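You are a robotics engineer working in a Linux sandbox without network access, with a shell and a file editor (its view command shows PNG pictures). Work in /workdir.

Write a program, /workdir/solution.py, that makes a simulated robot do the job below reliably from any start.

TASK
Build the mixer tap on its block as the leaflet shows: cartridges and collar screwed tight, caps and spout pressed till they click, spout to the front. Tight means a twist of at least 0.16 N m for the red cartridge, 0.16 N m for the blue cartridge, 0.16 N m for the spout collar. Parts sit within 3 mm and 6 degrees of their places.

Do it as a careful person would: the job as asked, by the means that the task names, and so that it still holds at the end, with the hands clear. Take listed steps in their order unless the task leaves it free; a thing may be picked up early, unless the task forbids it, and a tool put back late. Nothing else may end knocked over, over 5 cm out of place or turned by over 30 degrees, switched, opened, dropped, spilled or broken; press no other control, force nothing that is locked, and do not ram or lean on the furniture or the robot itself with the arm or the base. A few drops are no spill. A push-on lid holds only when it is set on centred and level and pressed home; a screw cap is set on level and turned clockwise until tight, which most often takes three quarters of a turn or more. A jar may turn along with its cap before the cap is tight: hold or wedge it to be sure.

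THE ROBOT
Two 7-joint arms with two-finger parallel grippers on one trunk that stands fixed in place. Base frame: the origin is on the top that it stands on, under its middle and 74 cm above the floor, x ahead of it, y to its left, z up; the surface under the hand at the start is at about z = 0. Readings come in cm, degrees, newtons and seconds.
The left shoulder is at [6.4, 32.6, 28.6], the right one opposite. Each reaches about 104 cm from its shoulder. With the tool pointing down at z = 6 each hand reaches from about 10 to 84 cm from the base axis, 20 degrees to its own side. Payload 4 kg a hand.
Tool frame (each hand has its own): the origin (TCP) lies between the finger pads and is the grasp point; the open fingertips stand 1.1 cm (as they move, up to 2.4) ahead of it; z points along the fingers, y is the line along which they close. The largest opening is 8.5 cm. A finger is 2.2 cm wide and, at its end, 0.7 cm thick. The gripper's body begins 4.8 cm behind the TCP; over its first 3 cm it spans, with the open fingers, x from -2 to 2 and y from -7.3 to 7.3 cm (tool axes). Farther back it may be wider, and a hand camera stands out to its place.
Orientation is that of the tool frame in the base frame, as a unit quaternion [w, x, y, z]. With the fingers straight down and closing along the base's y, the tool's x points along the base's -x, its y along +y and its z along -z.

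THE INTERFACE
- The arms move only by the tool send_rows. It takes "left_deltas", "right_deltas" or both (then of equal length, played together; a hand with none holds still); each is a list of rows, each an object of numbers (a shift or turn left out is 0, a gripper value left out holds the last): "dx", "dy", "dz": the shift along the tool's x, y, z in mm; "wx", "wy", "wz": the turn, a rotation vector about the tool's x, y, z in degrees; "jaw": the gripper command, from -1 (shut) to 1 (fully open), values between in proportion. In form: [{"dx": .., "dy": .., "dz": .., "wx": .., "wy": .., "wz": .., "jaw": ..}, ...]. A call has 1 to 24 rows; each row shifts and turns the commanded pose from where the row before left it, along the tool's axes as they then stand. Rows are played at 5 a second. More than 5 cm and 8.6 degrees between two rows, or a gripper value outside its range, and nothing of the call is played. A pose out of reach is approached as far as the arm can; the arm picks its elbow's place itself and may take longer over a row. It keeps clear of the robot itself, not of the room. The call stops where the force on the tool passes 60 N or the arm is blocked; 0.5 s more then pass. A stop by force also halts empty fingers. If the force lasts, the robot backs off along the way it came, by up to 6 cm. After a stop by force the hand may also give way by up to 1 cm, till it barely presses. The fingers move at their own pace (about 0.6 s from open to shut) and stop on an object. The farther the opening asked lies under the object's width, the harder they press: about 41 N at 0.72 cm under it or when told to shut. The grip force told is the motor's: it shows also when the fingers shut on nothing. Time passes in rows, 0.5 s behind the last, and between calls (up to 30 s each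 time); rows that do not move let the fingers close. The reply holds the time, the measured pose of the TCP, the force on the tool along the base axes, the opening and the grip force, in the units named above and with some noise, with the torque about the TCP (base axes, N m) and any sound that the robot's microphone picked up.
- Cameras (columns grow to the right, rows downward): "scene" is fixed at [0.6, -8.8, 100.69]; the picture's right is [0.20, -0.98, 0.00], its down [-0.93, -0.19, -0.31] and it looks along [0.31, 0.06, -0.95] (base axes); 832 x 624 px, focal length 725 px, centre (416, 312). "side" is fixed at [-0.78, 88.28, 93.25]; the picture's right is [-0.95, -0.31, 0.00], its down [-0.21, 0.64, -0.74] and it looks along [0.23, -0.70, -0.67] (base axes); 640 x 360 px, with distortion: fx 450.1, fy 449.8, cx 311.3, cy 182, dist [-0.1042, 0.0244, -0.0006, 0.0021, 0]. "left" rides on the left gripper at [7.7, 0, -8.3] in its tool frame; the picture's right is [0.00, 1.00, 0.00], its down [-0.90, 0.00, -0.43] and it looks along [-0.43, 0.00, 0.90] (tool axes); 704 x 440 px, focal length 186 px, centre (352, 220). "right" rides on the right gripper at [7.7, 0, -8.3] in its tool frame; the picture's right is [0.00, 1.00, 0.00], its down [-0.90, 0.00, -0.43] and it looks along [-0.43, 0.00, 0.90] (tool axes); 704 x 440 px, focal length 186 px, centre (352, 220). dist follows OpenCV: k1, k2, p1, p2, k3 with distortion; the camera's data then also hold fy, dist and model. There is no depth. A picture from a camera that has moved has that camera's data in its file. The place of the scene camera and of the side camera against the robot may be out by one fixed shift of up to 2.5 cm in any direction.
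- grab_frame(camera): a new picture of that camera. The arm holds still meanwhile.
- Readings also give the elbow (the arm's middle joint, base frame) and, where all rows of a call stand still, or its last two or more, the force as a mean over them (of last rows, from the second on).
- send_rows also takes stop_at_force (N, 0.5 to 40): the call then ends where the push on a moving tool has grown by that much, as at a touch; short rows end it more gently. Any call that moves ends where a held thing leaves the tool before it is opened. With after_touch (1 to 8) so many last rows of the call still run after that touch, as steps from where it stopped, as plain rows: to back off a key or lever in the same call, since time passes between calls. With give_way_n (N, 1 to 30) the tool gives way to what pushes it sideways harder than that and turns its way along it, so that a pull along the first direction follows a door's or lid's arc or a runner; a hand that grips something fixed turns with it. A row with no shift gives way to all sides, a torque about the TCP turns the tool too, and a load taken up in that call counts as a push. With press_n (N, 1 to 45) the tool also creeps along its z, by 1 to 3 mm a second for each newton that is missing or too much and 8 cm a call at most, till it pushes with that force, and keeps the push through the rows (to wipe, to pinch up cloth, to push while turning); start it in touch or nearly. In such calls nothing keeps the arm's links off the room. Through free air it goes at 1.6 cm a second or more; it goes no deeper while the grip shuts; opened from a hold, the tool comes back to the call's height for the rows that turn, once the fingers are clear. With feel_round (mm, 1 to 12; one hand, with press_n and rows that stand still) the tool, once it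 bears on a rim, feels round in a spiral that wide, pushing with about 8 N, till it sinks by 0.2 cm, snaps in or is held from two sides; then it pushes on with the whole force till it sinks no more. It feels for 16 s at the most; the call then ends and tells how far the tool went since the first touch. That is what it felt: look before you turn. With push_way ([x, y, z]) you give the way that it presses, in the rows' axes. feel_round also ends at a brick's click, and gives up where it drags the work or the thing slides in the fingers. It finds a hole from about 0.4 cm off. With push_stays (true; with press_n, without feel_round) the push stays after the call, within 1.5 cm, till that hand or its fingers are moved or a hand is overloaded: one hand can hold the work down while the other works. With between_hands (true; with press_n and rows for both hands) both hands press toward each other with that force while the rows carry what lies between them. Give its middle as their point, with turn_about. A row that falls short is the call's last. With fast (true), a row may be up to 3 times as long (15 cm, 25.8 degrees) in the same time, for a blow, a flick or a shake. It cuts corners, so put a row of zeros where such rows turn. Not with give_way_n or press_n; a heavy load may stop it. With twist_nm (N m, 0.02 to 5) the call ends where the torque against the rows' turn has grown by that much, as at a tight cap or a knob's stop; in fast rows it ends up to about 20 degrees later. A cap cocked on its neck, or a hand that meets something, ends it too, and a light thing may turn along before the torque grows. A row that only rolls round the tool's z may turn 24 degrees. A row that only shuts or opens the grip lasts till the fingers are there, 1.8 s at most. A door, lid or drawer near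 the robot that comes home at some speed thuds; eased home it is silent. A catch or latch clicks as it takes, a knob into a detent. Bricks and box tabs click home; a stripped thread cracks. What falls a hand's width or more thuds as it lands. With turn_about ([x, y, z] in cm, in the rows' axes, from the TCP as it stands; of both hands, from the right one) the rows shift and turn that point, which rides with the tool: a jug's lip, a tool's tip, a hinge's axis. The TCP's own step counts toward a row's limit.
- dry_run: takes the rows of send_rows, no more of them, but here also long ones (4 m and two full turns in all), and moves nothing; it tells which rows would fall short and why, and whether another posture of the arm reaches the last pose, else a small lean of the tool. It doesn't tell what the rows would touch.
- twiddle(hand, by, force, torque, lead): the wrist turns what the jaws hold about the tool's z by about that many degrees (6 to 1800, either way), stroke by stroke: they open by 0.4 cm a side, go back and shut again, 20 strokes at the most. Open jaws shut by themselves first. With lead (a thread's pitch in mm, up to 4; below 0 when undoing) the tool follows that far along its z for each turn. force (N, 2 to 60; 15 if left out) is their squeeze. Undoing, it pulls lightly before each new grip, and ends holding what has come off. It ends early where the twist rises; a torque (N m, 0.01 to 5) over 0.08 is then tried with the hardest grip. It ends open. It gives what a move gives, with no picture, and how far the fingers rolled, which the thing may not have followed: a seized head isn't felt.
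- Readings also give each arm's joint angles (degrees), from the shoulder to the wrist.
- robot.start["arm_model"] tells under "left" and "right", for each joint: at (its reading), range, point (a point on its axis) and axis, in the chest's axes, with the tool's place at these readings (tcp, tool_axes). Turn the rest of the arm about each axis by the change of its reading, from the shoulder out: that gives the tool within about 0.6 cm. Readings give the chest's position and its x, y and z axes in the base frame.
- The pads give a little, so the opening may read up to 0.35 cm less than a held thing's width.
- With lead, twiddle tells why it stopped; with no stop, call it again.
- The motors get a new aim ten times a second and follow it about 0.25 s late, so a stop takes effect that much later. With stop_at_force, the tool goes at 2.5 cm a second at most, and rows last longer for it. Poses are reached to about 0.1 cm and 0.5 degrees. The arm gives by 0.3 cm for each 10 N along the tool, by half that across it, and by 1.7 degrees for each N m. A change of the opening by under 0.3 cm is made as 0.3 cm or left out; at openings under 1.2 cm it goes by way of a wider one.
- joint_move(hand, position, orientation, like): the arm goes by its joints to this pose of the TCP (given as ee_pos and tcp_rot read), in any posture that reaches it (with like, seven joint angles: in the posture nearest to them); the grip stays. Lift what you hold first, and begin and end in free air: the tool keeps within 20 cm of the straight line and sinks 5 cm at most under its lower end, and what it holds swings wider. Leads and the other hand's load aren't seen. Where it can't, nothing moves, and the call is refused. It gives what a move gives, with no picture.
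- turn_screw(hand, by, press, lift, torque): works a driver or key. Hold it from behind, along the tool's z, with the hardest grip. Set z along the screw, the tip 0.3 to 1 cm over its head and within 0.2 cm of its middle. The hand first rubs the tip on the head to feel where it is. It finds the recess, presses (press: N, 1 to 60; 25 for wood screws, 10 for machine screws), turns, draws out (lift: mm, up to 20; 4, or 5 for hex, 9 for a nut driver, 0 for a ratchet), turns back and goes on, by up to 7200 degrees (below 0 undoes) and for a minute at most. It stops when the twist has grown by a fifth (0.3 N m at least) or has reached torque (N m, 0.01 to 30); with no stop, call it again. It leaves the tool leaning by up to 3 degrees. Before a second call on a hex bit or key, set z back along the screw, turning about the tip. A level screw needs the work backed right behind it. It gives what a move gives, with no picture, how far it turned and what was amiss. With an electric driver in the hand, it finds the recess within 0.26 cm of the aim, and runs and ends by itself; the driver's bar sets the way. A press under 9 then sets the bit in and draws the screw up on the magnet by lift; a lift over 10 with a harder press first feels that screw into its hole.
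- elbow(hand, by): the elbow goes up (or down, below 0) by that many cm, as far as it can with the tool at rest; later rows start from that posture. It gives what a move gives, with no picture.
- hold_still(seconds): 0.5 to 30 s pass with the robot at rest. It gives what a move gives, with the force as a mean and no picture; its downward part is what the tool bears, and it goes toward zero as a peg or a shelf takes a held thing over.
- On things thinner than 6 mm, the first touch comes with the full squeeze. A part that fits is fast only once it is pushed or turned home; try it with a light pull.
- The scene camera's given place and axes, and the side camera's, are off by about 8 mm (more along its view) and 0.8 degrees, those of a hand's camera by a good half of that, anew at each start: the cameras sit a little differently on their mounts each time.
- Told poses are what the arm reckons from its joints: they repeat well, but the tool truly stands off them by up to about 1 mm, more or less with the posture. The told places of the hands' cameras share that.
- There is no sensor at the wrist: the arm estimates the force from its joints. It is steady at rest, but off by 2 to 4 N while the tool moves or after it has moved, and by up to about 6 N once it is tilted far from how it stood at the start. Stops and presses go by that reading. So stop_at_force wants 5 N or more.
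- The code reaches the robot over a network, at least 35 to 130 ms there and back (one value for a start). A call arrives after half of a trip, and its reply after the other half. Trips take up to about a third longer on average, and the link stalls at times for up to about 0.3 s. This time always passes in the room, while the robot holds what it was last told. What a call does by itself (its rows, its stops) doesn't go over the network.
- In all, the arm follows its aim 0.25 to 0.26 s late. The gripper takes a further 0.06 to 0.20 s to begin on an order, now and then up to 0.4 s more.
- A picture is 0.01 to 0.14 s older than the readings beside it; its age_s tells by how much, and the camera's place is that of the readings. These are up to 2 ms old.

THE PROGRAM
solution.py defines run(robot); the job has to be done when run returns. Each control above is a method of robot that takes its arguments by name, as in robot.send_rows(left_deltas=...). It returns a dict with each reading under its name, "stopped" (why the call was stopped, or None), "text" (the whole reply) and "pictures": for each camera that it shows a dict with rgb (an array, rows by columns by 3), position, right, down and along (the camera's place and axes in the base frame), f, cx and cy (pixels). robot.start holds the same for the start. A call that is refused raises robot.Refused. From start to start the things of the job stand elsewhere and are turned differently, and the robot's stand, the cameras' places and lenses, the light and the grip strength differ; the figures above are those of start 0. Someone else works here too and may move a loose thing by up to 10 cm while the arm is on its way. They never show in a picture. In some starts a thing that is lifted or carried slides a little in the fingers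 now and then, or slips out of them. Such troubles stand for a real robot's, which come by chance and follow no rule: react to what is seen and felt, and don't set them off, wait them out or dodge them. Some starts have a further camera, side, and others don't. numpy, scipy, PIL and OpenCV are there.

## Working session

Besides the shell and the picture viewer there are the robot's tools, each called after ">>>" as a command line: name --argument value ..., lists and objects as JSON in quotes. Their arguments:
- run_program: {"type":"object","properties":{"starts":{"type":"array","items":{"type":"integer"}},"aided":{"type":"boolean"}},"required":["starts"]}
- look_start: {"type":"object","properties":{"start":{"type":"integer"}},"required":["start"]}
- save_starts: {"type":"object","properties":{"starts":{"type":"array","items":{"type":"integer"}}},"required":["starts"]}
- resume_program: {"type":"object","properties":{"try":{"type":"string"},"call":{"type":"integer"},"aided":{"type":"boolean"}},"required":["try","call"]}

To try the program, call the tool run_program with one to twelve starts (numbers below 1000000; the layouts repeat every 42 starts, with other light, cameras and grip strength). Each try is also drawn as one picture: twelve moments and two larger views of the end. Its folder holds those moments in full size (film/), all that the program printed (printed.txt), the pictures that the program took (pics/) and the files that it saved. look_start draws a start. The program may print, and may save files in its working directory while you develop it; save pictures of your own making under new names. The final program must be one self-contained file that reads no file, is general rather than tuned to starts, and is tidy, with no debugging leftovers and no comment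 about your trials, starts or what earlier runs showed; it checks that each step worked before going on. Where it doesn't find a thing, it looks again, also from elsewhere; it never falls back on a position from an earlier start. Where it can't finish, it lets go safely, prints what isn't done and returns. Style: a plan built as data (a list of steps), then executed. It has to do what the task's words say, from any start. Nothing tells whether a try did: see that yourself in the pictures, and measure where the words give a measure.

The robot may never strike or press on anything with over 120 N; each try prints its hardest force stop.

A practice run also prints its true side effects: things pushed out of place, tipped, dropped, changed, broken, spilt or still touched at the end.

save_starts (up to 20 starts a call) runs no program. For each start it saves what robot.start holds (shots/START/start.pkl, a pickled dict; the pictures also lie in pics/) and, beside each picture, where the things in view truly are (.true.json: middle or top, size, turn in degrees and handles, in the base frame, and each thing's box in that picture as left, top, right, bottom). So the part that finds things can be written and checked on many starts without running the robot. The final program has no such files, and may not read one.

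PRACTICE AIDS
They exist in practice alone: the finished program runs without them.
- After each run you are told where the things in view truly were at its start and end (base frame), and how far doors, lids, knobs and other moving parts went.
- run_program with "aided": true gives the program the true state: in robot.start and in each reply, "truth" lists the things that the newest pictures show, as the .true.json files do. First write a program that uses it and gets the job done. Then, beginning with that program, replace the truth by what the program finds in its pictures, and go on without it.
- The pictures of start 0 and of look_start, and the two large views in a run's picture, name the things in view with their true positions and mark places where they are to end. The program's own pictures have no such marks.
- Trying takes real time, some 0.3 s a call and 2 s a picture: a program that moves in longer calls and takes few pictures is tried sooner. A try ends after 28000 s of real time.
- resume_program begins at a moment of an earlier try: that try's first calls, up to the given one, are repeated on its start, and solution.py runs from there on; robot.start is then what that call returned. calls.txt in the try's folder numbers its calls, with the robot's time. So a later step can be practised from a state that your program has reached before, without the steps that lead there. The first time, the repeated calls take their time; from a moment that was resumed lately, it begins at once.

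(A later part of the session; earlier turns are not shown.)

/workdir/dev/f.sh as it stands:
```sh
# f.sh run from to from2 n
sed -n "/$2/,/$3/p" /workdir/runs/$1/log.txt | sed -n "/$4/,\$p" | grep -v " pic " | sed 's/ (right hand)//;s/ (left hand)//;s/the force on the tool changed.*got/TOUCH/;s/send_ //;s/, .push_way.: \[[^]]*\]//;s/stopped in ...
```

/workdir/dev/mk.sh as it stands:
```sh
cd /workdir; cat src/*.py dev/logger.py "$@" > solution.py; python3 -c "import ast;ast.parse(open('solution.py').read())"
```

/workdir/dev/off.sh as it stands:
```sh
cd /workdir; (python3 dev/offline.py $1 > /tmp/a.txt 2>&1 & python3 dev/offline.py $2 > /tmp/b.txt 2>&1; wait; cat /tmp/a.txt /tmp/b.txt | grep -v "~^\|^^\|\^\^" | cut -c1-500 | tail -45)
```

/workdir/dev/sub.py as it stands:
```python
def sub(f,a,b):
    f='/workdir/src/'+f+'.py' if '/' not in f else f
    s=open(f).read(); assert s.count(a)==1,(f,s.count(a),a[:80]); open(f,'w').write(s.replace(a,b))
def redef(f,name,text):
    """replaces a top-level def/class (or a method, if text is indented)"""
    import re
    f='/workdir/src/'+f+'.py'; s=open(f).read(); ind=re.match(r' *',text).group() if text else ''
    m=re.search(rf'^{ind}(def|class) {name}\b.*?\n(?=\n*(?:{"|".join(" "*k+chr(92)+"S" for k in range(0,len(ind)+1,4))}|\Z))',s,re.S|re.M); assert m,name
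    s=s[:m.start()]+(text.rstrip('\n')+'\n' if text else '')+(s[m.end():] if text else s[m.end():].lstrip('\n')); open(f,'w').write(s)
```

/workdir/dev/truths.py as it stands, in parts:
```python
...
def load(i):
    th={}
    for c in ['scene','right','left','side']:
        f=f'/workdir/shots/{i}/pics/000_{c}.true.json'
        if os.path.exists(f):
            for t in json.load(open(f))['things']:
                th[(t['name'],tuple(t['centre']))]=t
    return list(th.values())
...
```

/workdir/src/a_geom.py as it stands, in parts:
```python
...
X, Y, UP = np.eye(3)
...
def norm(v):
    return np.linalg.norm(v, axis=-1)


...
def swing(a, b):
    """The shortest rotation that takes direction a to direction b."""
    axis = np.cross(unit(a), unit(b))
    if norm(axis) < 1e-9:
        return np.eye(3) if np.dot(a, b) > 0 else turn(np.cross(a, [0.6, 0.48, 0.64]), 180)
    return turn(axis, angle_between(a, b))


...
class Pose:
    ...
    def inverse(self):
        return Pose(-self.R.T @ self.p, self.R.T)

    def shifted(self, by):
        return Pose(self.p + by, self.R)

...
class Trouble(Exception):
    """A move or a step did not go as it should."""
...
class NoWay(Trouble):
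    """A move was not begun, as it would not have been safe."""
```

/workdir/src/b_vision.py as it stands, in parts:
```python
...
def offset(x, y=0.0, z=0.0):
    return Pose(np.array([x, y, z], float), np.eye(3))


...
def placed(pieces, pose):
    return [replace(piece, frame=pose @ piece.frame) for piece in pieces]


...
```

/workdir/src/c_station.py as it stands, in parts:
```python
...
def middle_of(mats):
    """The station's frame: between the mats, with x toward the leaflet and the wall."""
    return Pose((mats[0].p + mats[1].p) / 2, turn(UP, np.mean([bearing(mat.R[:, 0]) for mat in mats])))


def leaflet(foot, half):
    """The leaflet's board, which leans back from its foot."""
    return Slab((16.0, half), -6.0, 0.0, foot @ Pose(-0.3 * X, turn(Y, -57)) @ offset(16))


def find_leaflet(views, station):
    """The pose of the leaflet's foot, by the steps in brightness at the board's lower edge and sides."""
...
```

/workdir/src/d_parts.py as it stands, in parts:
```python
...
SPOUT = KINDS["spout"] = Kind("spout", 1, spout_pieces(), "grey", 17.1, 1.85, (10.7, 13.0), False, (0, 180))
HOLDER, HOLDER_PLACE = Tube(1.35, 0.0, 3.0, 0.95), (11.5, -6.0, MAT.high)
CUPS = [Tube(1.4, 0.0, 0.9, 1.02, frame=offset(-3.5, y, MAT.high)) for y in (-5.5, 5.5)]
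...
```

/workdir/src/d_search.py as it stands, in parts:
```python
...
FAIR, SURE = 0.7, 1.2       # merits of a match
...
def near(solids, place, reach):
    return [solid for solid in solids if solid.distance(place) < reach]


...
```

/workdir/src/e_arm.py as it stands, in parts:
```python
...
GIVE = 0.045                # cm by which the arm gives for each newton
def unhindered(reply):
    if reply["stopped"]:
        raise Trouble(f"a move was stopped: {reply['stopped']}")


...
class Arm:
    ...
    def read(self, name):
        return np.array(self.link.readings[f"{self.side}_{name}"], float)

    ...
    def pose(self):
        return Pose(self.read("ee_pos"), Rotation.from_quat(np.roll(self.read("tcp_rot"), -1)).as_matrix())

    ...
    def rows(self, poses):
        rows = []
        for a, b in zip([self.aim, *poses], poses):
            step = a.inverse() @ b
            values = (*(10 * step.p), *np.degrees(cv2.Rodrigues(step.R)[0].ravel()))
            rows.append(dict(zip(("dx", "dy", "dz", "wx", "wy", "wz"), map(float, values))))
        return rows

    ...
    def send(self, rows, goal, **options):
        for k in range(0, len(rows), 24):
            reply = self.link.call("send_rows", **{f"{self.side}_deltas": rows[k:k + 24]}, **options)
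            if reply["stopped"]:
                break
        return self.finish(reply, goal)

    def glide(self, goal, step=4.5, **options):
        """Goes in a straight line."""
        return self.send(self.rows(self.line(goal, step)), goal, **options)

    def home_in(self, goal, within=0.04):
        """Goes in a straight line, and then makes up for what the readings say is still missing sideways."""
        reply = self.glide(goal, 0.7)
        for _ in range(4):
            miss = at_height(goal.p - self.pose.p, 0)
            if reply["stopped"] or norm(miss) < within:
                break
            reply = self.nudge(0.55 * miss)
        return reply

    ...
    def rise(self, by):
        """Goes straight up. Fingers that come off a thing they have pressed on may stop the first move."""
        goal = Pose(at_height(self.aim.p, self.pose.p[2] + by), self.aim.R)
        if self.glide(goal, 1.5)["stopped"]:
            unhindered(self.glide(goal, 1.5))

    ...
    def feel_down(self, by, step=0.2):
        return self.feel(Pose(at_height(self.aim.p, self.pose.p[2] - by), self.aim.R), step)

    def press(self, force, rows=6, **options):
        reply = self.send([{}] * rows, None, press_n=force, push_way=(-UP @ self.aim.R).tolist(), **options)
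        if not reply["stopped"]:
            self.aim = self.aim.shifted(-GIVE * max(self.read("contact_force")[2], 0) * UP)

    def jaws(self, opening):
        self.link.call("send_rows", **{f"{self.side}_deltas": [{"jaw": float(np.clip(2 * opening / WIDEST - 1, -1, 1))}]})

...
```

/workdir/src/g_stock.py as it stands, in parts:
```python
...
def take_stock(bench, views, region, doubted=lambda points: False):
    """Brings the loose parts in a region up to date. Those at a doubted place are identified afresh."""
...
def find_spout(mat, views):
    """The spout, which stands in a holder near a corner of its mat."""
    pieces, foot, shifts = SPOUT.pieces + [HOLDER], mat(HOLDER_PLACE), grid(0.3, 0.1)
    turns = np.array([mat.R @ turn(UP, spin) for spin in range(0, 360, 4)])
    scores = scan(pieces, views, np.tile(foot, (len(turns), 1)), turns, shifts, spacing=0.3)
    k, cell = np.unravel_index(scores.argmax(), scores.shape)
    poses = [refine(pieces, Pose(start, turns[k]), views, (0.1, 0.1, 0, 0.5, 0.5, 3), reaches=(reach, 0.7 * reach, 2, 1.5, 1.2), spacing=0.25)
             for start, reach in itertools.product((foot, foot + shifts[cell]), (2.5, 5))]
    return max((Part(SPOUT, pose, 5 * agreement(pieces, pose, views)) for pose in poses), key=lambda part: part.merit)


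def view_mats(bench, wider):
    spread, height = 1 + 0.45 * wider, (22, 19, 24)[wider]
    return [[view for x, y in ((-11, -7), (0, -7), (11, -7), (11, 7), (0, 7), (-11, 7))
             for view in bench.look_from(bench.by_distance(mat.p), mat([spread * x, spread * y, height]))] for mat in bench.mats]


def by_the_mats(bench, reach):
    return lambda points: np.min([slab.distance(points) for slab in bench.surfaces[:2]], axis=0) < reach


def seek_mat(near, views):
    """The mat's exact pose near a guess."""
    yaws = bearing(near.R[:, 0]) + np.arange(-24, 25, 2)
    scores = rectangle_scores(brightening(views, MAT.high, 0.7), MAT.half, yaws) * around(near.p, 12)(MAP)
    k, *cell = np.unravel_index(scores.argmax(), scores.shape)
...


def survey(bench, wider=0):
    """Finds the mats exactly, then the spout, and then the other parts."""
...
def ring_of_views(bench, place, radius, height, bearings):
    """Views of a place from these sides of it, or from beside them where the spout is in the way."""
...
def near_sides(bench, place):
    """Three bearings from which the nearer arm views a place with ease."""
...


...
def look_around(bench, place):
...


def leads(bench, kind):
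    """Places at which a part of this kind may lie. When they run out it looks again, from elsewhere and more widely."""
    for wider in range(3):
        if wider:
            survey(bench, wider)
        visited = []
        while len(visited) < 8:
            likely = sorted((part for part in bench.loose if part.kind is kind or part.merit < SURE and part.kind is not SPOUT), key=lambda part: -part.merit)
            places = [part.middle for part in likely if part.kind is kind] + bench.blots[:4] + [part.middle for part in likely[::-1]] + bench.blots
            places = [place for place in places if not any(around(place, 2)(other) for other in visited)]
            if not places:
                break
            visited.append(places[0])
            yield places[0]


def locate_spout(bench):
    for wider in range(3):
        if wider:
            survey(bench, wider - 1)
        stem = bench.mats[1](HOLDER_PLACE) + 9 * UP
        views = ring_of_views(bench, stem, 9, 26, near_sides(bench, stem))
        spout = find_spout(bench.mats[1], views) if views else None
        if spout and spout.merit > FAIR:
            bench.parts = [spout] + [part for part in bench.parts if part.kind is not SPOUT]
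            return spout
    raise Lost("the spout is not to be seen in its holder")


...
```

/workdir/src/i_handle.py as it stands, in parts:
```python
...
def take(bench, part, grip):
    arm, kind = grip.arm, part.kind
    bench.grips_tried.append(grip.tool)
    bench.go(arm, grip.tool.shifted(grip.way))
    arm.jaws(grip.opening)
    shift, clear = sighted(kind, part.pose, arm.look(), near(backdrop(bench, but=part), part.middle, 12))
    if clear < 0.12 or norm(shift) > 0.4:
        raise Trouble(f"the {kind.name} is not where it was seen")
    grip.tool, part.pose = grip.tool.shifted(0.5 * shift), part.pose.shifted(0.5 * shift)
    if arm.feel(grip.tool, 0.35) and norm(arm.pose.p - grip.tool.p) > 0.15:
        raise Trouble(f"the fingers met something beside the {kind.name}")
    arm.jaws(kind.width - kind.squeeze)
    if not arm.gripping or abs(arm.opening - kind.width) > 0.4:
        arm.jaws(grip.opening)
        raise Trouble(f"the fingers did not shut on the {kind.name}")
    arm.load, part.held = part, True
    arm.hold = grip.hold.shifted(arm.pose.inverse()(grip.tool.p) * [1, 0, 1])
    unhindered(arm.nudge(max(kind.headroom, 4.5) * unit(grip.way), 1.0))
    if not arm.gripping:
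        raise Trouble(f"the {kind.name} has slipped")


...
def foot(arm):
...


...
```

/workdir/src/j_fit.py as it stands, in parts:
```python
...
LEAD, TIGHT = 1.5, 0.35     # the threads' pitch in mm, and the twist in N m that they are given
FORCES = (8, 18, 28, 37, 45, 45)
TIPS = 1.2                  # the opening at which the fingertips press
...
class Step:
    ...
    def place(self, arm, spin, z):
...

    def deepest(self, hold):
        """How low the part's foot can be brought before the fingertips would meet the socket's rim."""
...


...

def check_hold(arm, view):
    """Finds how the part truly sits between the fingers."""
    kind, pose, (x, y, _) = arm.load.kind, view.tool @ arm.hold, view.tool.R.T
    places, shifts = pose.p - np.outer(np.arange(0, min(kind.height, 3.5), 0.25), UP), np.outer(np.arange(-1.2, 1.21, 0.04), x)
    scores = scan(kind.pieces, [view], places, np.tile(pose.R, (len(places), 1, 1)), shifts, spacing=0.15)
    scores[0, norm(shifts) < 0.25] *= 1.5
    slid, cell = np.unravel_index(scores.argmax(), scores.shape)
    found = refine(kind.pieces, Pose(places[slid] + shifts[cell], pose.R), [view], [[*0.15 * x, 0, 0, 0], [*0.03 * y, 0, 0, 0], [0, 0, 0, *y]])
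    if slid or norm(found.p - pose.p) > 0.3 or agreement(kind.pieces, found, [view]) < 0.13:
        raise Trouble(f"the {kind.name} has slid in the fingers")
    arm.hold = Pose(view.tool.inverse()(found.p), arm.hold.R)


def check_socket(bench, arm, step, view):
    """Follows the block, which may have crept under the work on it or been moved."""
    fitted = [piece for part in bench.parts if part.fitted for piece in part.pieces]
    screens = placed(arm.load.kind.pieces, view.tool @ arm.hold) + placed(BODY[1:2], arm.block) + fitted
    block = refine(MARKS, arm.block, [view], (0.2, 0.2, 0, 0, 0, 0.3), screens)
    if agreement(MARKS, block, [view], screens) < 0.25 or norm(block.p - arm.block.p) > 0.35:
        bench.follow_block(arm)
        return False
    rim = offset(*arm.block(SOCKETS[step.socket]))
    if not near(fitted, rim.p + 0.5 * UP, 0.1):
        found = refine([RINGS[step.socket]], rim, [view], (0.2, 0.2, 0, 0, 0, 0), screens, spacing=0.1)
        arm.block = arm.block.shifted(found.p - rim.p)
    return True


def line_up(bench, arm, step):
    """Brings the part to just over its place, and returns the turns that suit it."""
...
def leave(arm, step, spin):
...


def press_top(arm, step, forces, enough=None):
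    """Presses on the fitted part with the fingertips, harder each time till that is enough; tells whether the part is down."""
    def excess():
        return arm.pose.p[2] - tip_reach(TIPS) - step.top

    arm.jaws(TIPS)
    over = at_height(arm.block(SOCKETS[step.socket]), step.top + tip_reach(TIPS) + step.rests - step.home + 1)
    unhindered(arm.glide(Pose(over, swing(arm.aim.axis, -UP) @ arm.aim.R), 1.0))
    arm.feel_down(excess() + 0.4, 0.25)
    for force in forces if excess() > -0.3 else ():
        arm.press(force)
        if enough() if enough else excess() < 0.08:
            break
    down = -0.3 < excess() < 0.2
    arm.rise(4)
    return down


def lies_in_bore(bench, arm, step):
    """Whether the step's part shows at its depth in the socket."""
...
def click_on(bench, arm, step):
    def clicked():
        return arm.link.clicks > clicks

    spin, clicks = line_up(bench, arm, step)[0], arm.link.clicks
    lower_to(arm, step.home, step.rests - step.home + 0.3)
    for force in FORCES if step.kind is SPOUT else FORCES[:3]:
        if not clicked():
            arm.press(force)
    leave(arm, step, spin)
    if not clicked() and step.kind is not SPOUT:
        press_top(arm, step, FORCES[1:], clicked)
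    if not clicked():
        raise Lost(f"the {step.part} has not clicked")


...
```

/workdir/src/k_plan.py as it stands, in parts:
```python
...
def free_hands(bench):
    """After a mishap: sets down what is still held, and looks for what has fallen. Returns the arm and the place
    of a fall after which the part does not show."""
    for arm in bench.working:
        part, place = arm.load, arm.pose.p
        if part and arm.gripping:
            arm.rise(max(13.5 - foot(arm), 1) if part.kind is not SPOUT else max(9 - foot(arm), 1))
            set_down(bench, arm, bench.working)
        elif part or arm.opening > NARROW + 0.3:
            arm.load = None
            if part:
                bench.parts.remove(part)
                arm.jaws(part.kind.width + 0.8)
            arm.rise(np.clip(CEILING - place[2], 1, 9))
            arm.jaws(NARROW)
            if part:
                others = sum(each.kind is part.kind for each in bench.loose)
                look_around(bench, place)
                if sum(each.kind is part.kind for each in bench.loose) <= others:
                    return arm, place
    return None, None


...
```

View /workdir/dev/out/a.png

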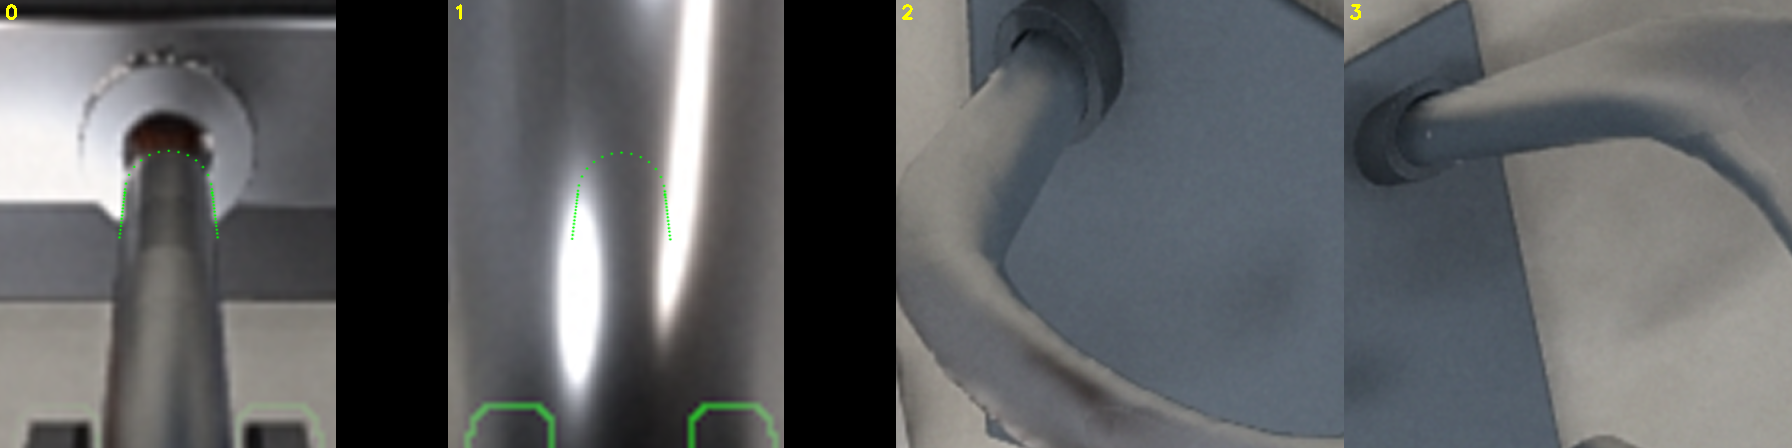

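```bash
cd /workdir && grep -n "^28[0-9] \|^29[0-9] \|^30[0-9] \|RESURVEY\|TROUBLE" runs/024_start3/log.txt | grep -v " pic " | cut -c1-170 | head -40; sed -n 4,34p runs/024_start3/log.txt | cut -c1-140
```

```text
80:TROUBLE in take : the inlet filter is not where it was seen
287:TROUBLE in drop_in : the valve seal does not show in the socket
303:RESURVEY 1
339:280 r joint  t 469.1 [-2.7, -20.38, 11.99] F [0.6, 0.1, -0.4] Tz -0.01 o 1.48 0 q [106  11  -4 143 -10  40 -22] 
340:281 r send_  t 469.9 [-2.72, -20.35, 10.42] F [-0.2, -1.3, 0.7] Tz 0.11 o 1.48 0 
342:283 r joint  t 472.6 [-12.0, -15.73, 8.23] F [1.8, -0.4, 1.3] Tz 0.01 o 1.48 0 q [137  19   1 140  -1  22 -55] 
344:285 r joint  t 478.9 [-18.95, -15.33, 8.21] F [2.1, -0.1, 2.0] Tz 0.12 o 1.48 0 q [ 146   23    1  130   -1   26 -163] 
351:RESURVEY 2
352:287 r send_  t 510.3 [-18.93, -15.4, 21.78] F [0.6, 0.3, 0.8] Tz 0.02 o 1.48 0 
353:288 r joint  t 516.6 [-3.25, -13.37, 21.75] F [-0.8, -0.6, 1.7] Tz -0.02 o 1.48 0 q [115  -6   0 130   0  56 -55] 
354:289 r send_  t 517.6 [-3.2, -13.44, 17.72] F [0.5, -1.5, 2.4] Tz 0.03 o 1.48 0 
356:291 r send_  t 518.8 [-3.13, -13.43, 26.18] F [0.3, 1.1, -1.1] Tz 0.09 o 1.48 0 
357:292 r joint  t 522.8 [37.04, -7.98, 29.38] F [-1.8, -0.3, 1.1] Tz 0.11 o 1.48 0 q [ 39  13   1  94  -1  73 -58] 
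358:293 r joint  t 525.1 [54.39, -32.09, 28.57] F [-0.3, 0.1, 0.0] Tz -0.01 o 1.48 0 q [  2  25   2  78  -1  77 -60] 
359:294 r joint  t 527.7 [51.05, -66.34, 26.21] F [0.9, 0.3, -0.4] Tz 0.11 o 1.48 0 q [-36  37   1  63  -1  81 -63] 
360:295 r send_  t 529.5 [51.1, -66.28, 15.71] F [0.6, 0.6, 1.9] Tz 0.08 o 1.48 0 
362:297 r joint  t 536.1 [60.23, -65.42, 15.71] F [-0.8, -1.3, 0.2] Tz 0.04 o 1.48 0 q [-31  51   0  54   1  75  51] 
364:299 r send_  t 537.0 [60.24, -65.39, 20.2] F [0.3, 0.2, 0.8] Tz 0.09 o 1.48 0 
365:300 r joint  t 539.5 [79.92, -51.72, 20.97] F [-0.4, -1.5, 1.0] Tz 0.15 o 1.48 0 q [-16  63   2  22  -6  81  16] 
367:302 r joint  t 542.2 [63.9, -31.75, 20.23] F [0.5, -0.8, 0.7] Tz 0.11 o 1.48 0 q [ 0 41 -1 65  1 73 19] 
368:303 r send_  t 543.4 [63.85, -31.77, 15.69] F [0.0, 1.0, 1.9] Tz 0.13 o 1.48 0 
370:305 r joint  t 545.9 [45.63, -40.22, 15.67] F [2.5, -0.2, 1.0] Tz 0.06 o 1.48 0 q [-10  23   0 108  -1  49  11] 
372:307 r joint  t 547.9 [28.32, -48.66, 15.75] F [1.9, -0.2, 0.7] Tz 0.1 o 1.48 0 q [-34   9   2 130  -1  42  16] 
374:TROUBLE in survey : the mats can't be viewed
376:RESURVEY 1
377:309 r joint  t 554.2 [25.13, -26.93, 12.74] F [1.6, -1.5, 1.0] Tz 0.06 o 1.48 0 q [ 16   5  -2 144   0  32 122] 
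478:RESURVEY 2
566:TROUBLE in locate : no valve seal is to be seen
4 r send_  t 2.6 [48.18, -54.42, 31.91] F [0.0, 0.0, 0.0] Tz 0.0 o 1.44 0 
5 r joint  t 6.2 [39.17, -60.07, 28.85] F [0.6, 0.6, 0.0] Tz 0.17 o 1.44 0 q [-17  19  31  90 -10  74 -91] 
6 r joint  t 9.2 [31.16, -61.33, 26.22] F [1.1, -0.3, -0.3] Tz 0.09 o 1.44 0 q [-36  12  16 101  -4  67 -45] 
7 r joint  t 12.3 [24.37, -59.21, 24.03] F [1.4, -1.9, -0.3] Tz 0.07 o 1.44 0 q [-50   6   6 114  -1  60   1] 
8 l send_  t 14.0 [37.55, -2.13, 22.76] F [-0.1, 0.0, 0.0] Tz 0.0 o 1.48 0 
9 l joint  t 26.7 [28.17, -10.31, 22.72] F [-0.1, 0.4, 0.3] Tz 0.02 o 1.48 0 q [ 59  28  -6  85   3  67 124] 
10 l joint  t 28.4 [17.01, -15.35, 23.7] F [-0.1, 2.8, 0.4] Tz -0.03 o 1.48 0 q [ 63  30 -23  81  12  70 112] 
11 l joint  t 29.8 [5.5, -16.79, 25.85] F [-0.6, 1.2, -1.7] Tz 0.04 o 1.48 0 q [ 69  33 -38  78  20  76 101] 
12 l joint  t 31.2 [-4.91, -14.98, 29.09] F [-0.5, 0.9, 0.6] Tz -0.01 o 1.48 0 q [ 74  35 -52  75  27  83  90] 
13 l joint  t 34.2 [-2.56, -14.35, 27.13] F [-1.5, 0.4, -1.7] Tz 0.06 o 1.48 0 q [ 65  41 -68  79  38  84  46] 
14 l joint  t 37.1 [1.45, -12.04, 27.61] F [-2.2, 0.9, -2.2] Tz -0.12 o 1.48 0 q [ 54  47 -85  84  46  90   1] 
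15 l joint  t 38.4 [4.73, -7.49, 28.01] F [-1.8, 0.2, -1.7] Tz 0.0 o 1.48 0 q [ 44  49 -96  93  48  93  -8] 
16 l joint  t 39.7 [7.97, -1.88, 28.57] F [-0.3, 0.5, 1.4] Tz -0.07 o 1.48 0 q [  34   51 -108  101   48   96  -18] 
17 l joint  t 41.2 [8.39, 7.89, 28.13] F [-0.9, -1.7, -2.2] Tz 0.09 o 1.48 0 q [  26   54 -124  115   43   99  -21] 
18 l joint  t 42.6 [7.74, 16.97, 25.84] F [-0.1, -0.7, 0.2] Tz -0.02 o 1.48 0 q [  25   57 -139  129   34   99  -35] 
19 l joint  t 44.0 [1.51, 17.38, 28.57] F [-0.4, -0.1, -0.8] Tz -0.14 o 1.48 0 q [  39   52 -139  125   32   97  -31] 
20 l joint  t 45.4 [-4.39, 20.09, 31.03] F [-0.6, 1.2, -2.2] Tz 0.01 o 1.48 0 q [  53   46 -138  120   29   96  -26] 
21 l joint  t 47.5 [-11.47, 27.22, 35.4] F [0.6, -1.1, -0.9] Tz -0.17 o 1.48 0 q [  69   34 -136  111   23   94  -53] 
22 l joint  t 49.7 [-14.79, 37.83, 38.94] F [-0.2, 0.1, -0.8] Tz -0.03 o 1.48 0 q [  85   22 -133  102   16   94  -80] 
23 l joint  t 51.9 [-13.76, 48.56, 42.42] F [0.1, 1.3, -0.5] Tz -0.08 o 1.48 0 q [ 100   12 -130   92   10   96 -111] 
24 r joint  t 59.2 [33.41, -37.2, 22.98] F [-0.1, -2.4, 1.0] Tz -0.05 o 1.44 0 q [-27   7  -4 117 -13  65 129] 
25 r send_  t 60.4 [33.42, -37.21, 16.98] F [0.1, -1.1, 0.8] Tz 0.09 o 1.44 0 
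26 pic  034_right.png
27 r joint  t 63.1 [41.67, -25.44, 12.42] F [0.3, -2.1, 1.2] Tz 0.15 o 1.44 0 q [ 15  18  -3 127  19  27 125] 
28 pic  036_right.png
29 r joint  t 68.0 [28.71, -34.87, 12.67] F [1.6, -0.9, 0.0] Tz -0.06 o 1.44 0 q [ -2   8   3 140   0  32  46] 
30 pic  039_right.png
31 r joint  t 73.9 [30.14, -31.85, 12.45] F [-1.1, -1.0, 1.1] Tz -0.09 o 1.44 0 q [-11  13   1 136 -19  37 -52] 
32 pic  042_right.png
33 r joint  t 78.7 [36.44, -26.67, 13.76] F [-0.7, -0.9, 0.4] Tz 0.01 o 1.44 0 q [  14   16    3  125   -1   39 -130] 
34 pic  044_right.png
```

```bash
cd /workdir && sh dev/f.sh 024_start40 "STEP red index" "FITTED" "lined up" 24; W=230 sh dev/f.sh 024_start40 "STEP red cartridge" "FITTED" "lined up" 50 | grep -A12 -B1 "torque asked"| head -30;  W=230 sh dev/f.sh 024_start40 "STEP spout collar" "FITTED" "lined up" 50 | grep twid
```

```text
  lined up; spins 36
586 r {'saf': 7} [38.46, -11.37, 14.22] F [1.1, 0.2, 3.0] o 2.07 29 
  lowered to 11.55 asked 11.4
587 r {'press_n': 8} [38.47, -11.34, 14.22] F [-0.4, -0.7, 8.6] o 2.07 29 
588 r {'press_n': 18} [38.47, -11.33, 14.14] F [-0.6, -1.2, 17.5] o 2.07 30 
589 r {'press_n': 28} [38.51, -11.28, 13.68] F [-2.1, -2.9, 27.4] o 2.07 28 
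590 r  [38.51, -11.29, 13.72] F [1.8, -1.0, 0.3] o 2.89 0 
591 r  [38.43, -11.37, 17.42] F [0.2, 0.0, 0.7] o 2.89 0 
592 r  [38.44, -11.36, 17.4] F [0.0, 0.2, -0.1] o 1.48 0 
593 r  [38.44, -11.36, 17.4] F [0.0, 0.2, -0.1] o 1.17 0 
594 r  [38.3, -11.43, 16.24] F [2.0, -1.5, -0.1] o 1.17 0 
595 r {'saf': 7} [38.3, -11.47, 15.29] F [-0.6, -0.8, 1.9] o 1.21 0  6: TOUCH
596 r {'saf': 7} [38.28, -11.45, 15.29] F [1.4, -2.3, 1.8] o 1.21 0  3: TOUCH
597 r {'press_n': 18} [38.29, -11.44, 15.21] F [-2.0, -5.2, 19.0] o 1.21 0 
598 r {'press_n': 28} [38.29, -11.43, 15.07] F [-4.7, -6.5, 29.1] o 1.25 2  heard: snap
599 r  [38.29, -11.44, 19.13] F [1.6, -0.4, 0.8] o 1.17 0 
  pressed top True
  FITTED red index cap [38.4, -11.3, 12.1] tilt 0 yaw 49.0 z [11.5, 12.8] socket [ 38.38 -11.38]

310 l  [38.45, -11.29, 9.82] F [-0.7, 0.0, -0.3] o 4.52 0 
311 l twidd {'by': 150, 'torque': 0.35, 'lead': 1.5} [38.51, -11.34, 9.82] F [-2.4, 0.9, 0.2] o 4.52 0 the twist at the wrist rose to the torque asked for fingers rolled: 21.0 strokes: 2
312 l  [38.51, -11.3, 9.8] F [-3.0, 1.0, -0.1] o 4.52 0 
313 l  [38.37, -11.35, 9.81] F [-2.6, 0.7, -0.3] o 4.52 0 
314 l twidd {'by': 150, 'torque': 0.35, 'lead': 1.5} [38.35, -11.36, 9.82] F [-0.8, -0.4, 0.2] o 4.52 0 the twist at the wrist rose to the torque asked for fingers rolled: 1.0 strokes: 2
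315 l  [38.4, -11.33, 9.82] F [0.2, -0.6, -0.1] o 4.52 0 
316 l  [38.42, -11.33, 9.82] F [0.2, -0.7, -0.2] o 4.52 0 
317 l  [38.42, -11.33, 9.82] F [0.2, -0.7, -0.1] o 4.52 0 
318 l  [38.46, -11.35, 16.75] F [-2.1, -0.2, 0.1] o 4.52 0 
319 l  [38.47, -11.36, 16.73] F [-1.8, 0.2, 0.3] o 1.52 0 
320 l  [38.47, -11.36, 16.73] F [-1.8, 0.2, 0.3] o 1.21 0 
321 l  [38.48, -11.28, 12.87] F [-2.2, 0.7, 0.5] o 1.21 0 
322 l {'saf': 7} [38.48, -11.31, 11.52] F [-1.2, -0.6, 0.3] o 1.21 1  8: TOUCH
323 l {'saf': 7} [38.48, -11.32, 11.52] F [-1.0, 0.5, 6.0] o 1.25 1 
324 l {'press_n': 8} [38.48, -11.32, 11.51] F [-1.4, 0.9, 7.7] o 1.25 1 
325 l  [38.44, -11.36, 15.34] F [-2.1, 0.0, -1.9] o 1.21 0 
  pressed top True
745 l twidd {'by': 140, 'torque': 0.35, 'lead': 1.5} [30.46, -15.42, 8.92] F [-1.7, 0.3, -1.6] o 6.16 0  fingers rolled: 140.0 strokes: 2
748 l twidd {'by': 140, 'torque': 0.35, 'lead': 1.5} [30.39, -15.39, 8.86] F [-2.8, -0.4, 0.9] o 6.16 0  fingers rolled: 140.0 strokes: 2
751 l twidd {'by': 140, 'torque': 0.35, 'lead': 1.5} [30.37, -15.37, 8.82] F [0.1, 1.2, -1.8] o 6.08 0  fingers rolled: 140.0 strokes: 2
754 l twidd {'by': 140, 'torque': 0.35, 'lead': 1.5} [30.35, -15.35, 8.77] F [-1.7, 0.4, -0.5] o 6.16 0  fingers rolled: 140.0 strokes: 2
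757 l twidd {'by': 140, 'torque': 0.35, 'lead': 1.5} [30.37, -15.38, 8.7] F [-0.8, -0.4, -2.1] o 6.16 0  fingers rolled: 140.0 strokes: 2
760 l twidd {'by': 140, 'torque': 0.35, 'lead': 1.5} [30.35, -15.35, 8.67] F [-2.3, -2.2, 0.1] o 6.08 0  fingers rolled: 140.0 strokes: 2
763 l twidd {'by': 140, 'torque': 0.35, 'lead': 1.5} [30.41, -15.29, 8.68] F [-3.4, -1.0, 0.3] o 6.16 0  fingers rolled: 140.0 strokes: 2
766 l twidd {'by': 140, 'torque': 0.35, 'lead': 1.5} [30.41, -15.36, 8.78] F [-2.4, -0.1, -0.6] o 6.16 0 the twist at the wrist rose to the torque asked for fingers rolled: 87.0 strokes: 3
769 l twidd {'by': 140, 'torque': 0.35, 'lead': 1.5} [30.38, -15.39, 8.79] F [-1.6, 0.1, -1.5] o 6.16 0 the twist at the wrist rose to the torque asked for fingers rolled: 1.0 strokes: 2
```

```bash
cd /workdir && python3 - <<'E'
exec(open('dev/sub.py').read())
redef('j_fit','drop_in','''def falls(arm):
    """Opens the fingers and shuts them again; tells whether the part has left them meanwhile."""
    kind = arm.load.kind
    arm.jaws(kind.width + 0.8)
    arm.jaws(kind.width - kind.squeeze)
    return not arm.gripping


def drop_in(bench, arm, step):
    """Starts the part in the bore and lets it sink. One that stays on the rim is felt into the bore."""
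    spin = line_up(bench, arm, step)[0]
    part, low, widths = arm.load, step.deepest(arm.hold), [2, 4, 6]
    arm.feel_down(foot(arm) - low, 0.25)
    arm.home_in(step.place(arm, spin, max(low, foot(arm))) @ arm.hold.inverse())
    while not falls(arm):
        if not widths:
            raise Trouble(f"the {step.part} does not go into its place")
        arm.press(8, 2, feel_round=widths.pop(0))
        arm.rise(0.05)
    leave(arm, step, spin)
    if not lies_in_bore(bench, arm, step):
        bench.parts.remove(part)
        if turns_up(bench, step.kind, part.pose.p, SURE):
            raise Trouble(f"the {step.part} has missed the socket")
        bench.parts.append(part)
''')
sub('g_stock','def leads(','''def turns_up(bench, kind, place, merit=FAIR):
    """Whether a look round a place finds one more loose part of this kind than was known."""
    def count(merit):
        return sum(part.kind is kind and part.merit > merit for part in bench.loose)

    known = count(0)
    look_around(bench, place)
    return count(merit) > known


def leads(''')
sub('k_plan',"""            if part:
                others = sum(each.kind is part.kind for each in bench.loose)
                look_around(bench, place)
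                if sum(each.kind is part.kind for each in bench.loose) <= others:
                    return arm, place
""","""            if part and not turns_up(bench, part.kind, place):
                return arm, place
""")
sub('j_fit',"""    if not near(fitted, rim.p + 0.5 * UP, 0.1):""","""    if not near(fitted, rim.p + 0.2 * UP, 0.4):""")
sub('j_fit',"arm.block.shifted(found.p - rim.p)","arm.block.shifted(0.5 * (found.p - rim.p))")
sub('j_fit',"""        check_hold(arm, view)
        if check_socket(bench, arm, step, view):""","""        if step.kind is not SPOUT:
            check_hold(arm, view)
        if check_socket(bench, arm, step, view):""")
sub('j_fit',"FORCES = (8, 18, 28, 37, 45, 45)","FORCES = (8, 18, 28, 37, 45, 52)")
sub('j_fit',"else FORCES[:3]:","else FORCES[1:2]:")
sub('j_fit',"press_top(arm, step, FORCES[1:], clicked)","press_top(arm, step, FORCES[2:], clicked)")
sub('j_fit',"unhindered(arm.glide(Pose(over, swing(arm.aim.axis, -UP) @ arm.aim.R), 1.0))","arm.home_in(Pose(over, swing(arm.aim.axis, -UP) @ arm.aim.R))")
redef('e_arm','press','''    def press(self, force, rows=6, **options):
        reply = self.send([{}] * rows, None, press_n=min(force, 45), push_way=(-UP @ self.aim.R).tolist(), **options)
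        if not reply["stopped"] and force > 45:
            reply = self.send(self.rows([self.aim.shifted(GIVE * (45 - force) * UP)]) + [{}] * rows, None)
        if not reply["stopped"]:
            self.aim = self.aim.shifted(-GIVE * max(self.read("contact_force")[2], 0) * UP)
''')
sub('e_arm',"        reply = self.glide(goal, 0.7)\n","        reply = self.glide(goal, 0.5, stop_at_force=14)\n")
sub('g_stock',"(0.1, 0.1, 0, 0.5, 0.5, 3)","(0.05, 0.05, 0, 0, 0, 3)")
sub('i_handle',"""    if clear < 0.12 or norm(shift) > 0.4:""","""    shift = shift * (kind is not SPOUT)
    if clear < 0.12 or norm(shift) > 0.4:""")
redef('g_stock','survey','''def survey(bench):
    """Finds the mats exactly, then the spout, and then the other parts."""
    left, right = view_mats(bench, 0)
    if min(len(left), len(right)) < 2:
        raise NoWay("the mats can't be viewed")
    bench.mats = [seek_mat(mat, views) for mat, views in zip(bench.mats, (left, right))]
    bench.leaflet = leaflet(find_leaflet(left + right, middle_of(bench.mats)), 21.6)
    bench.extras = [replace(HOLDER, frame=bench.mats[1] @ offset(*HOLDER_PLACE)), *(placed([cup], mat)[0] for cup, mat in zip(CUPS, bench.mats))]
    bench.parts = [find_spout(bench.mats[1], right)] + [part for part in bench.parts if part.kind is not SPOUT]
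    take_stock(bench, left + right, by_the_mats(bench, 9))
''')
sub('g_stock',"""            survey(bench, wider)
        visited""","""            take_stock(bench, sum(view_mats(bench, wider), []), by_the_mats(bench, 9 + 9 * wider))
        visited""")
sub('g_stock',"""    for wider in range(3):
        if wider:
            survey(bench, wider - 1)
        stem = bench.mats[1](HOLDER_PLACE) + 9 * UP
        views = ring_of_views(bench, stem, 9, 26, near_sides(bench, stem))""","""    stem = bench.mats[1](HOLDER_PLACE) + 9 * UP
    for radius, aside in ((9, 0), (14, 45), (14, -45)):
        views = ring_of_views(bench, stem, radius, 26, near_sides(bench, stem) + aside)""")
E
grep -n "rise(" src/*.py; sed -n '/def finish/,/return reply/p' src/e_arm.py
```

```text
src/e_arm.py:154:    def rise(self, by):
src/i_handle.py:59:    arm.rise(part.kind.headroom + 0.3)
src/j_fit.py:127:    arm.rise(4)
src/j_fit.py:160:        arm.rise(0.05)
src/k_plan.py:34:            arm.rise(max(13.5 - foot(arm), 1) if part.kind is not SPOUT else max(9 - foot(arm), 1))
src/k_plan.py:41:            arm.rise(np.clip(CEILING - place[2], 1, 9))
    def finish(self, reply, goal=None):
        self.aim = self.pose if reply["stopped"] or goal is None or norm(goal.p - self.pose.p) > 0.4 else goal
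        if self.load and "left the tool" in (reply["stopped"] or ""):
            raise Trouble(f"the {self.load.kind.name} has slipped")
        return reply
```

```bash
cd /workdir && sh dev/off.sh "9" "3"; sh dev/mk.sh dev/spy.py; grep -c "def falls" solution.py; df -h /workdir | tail -1
```

```text
9 | 2 | 27s | 458 | shr* shr* cap
3 | 1 | 21s | 404 | car* sea* | spout: 2 views
1
/dev/vda        252G  3.7G   78G   5% /
```

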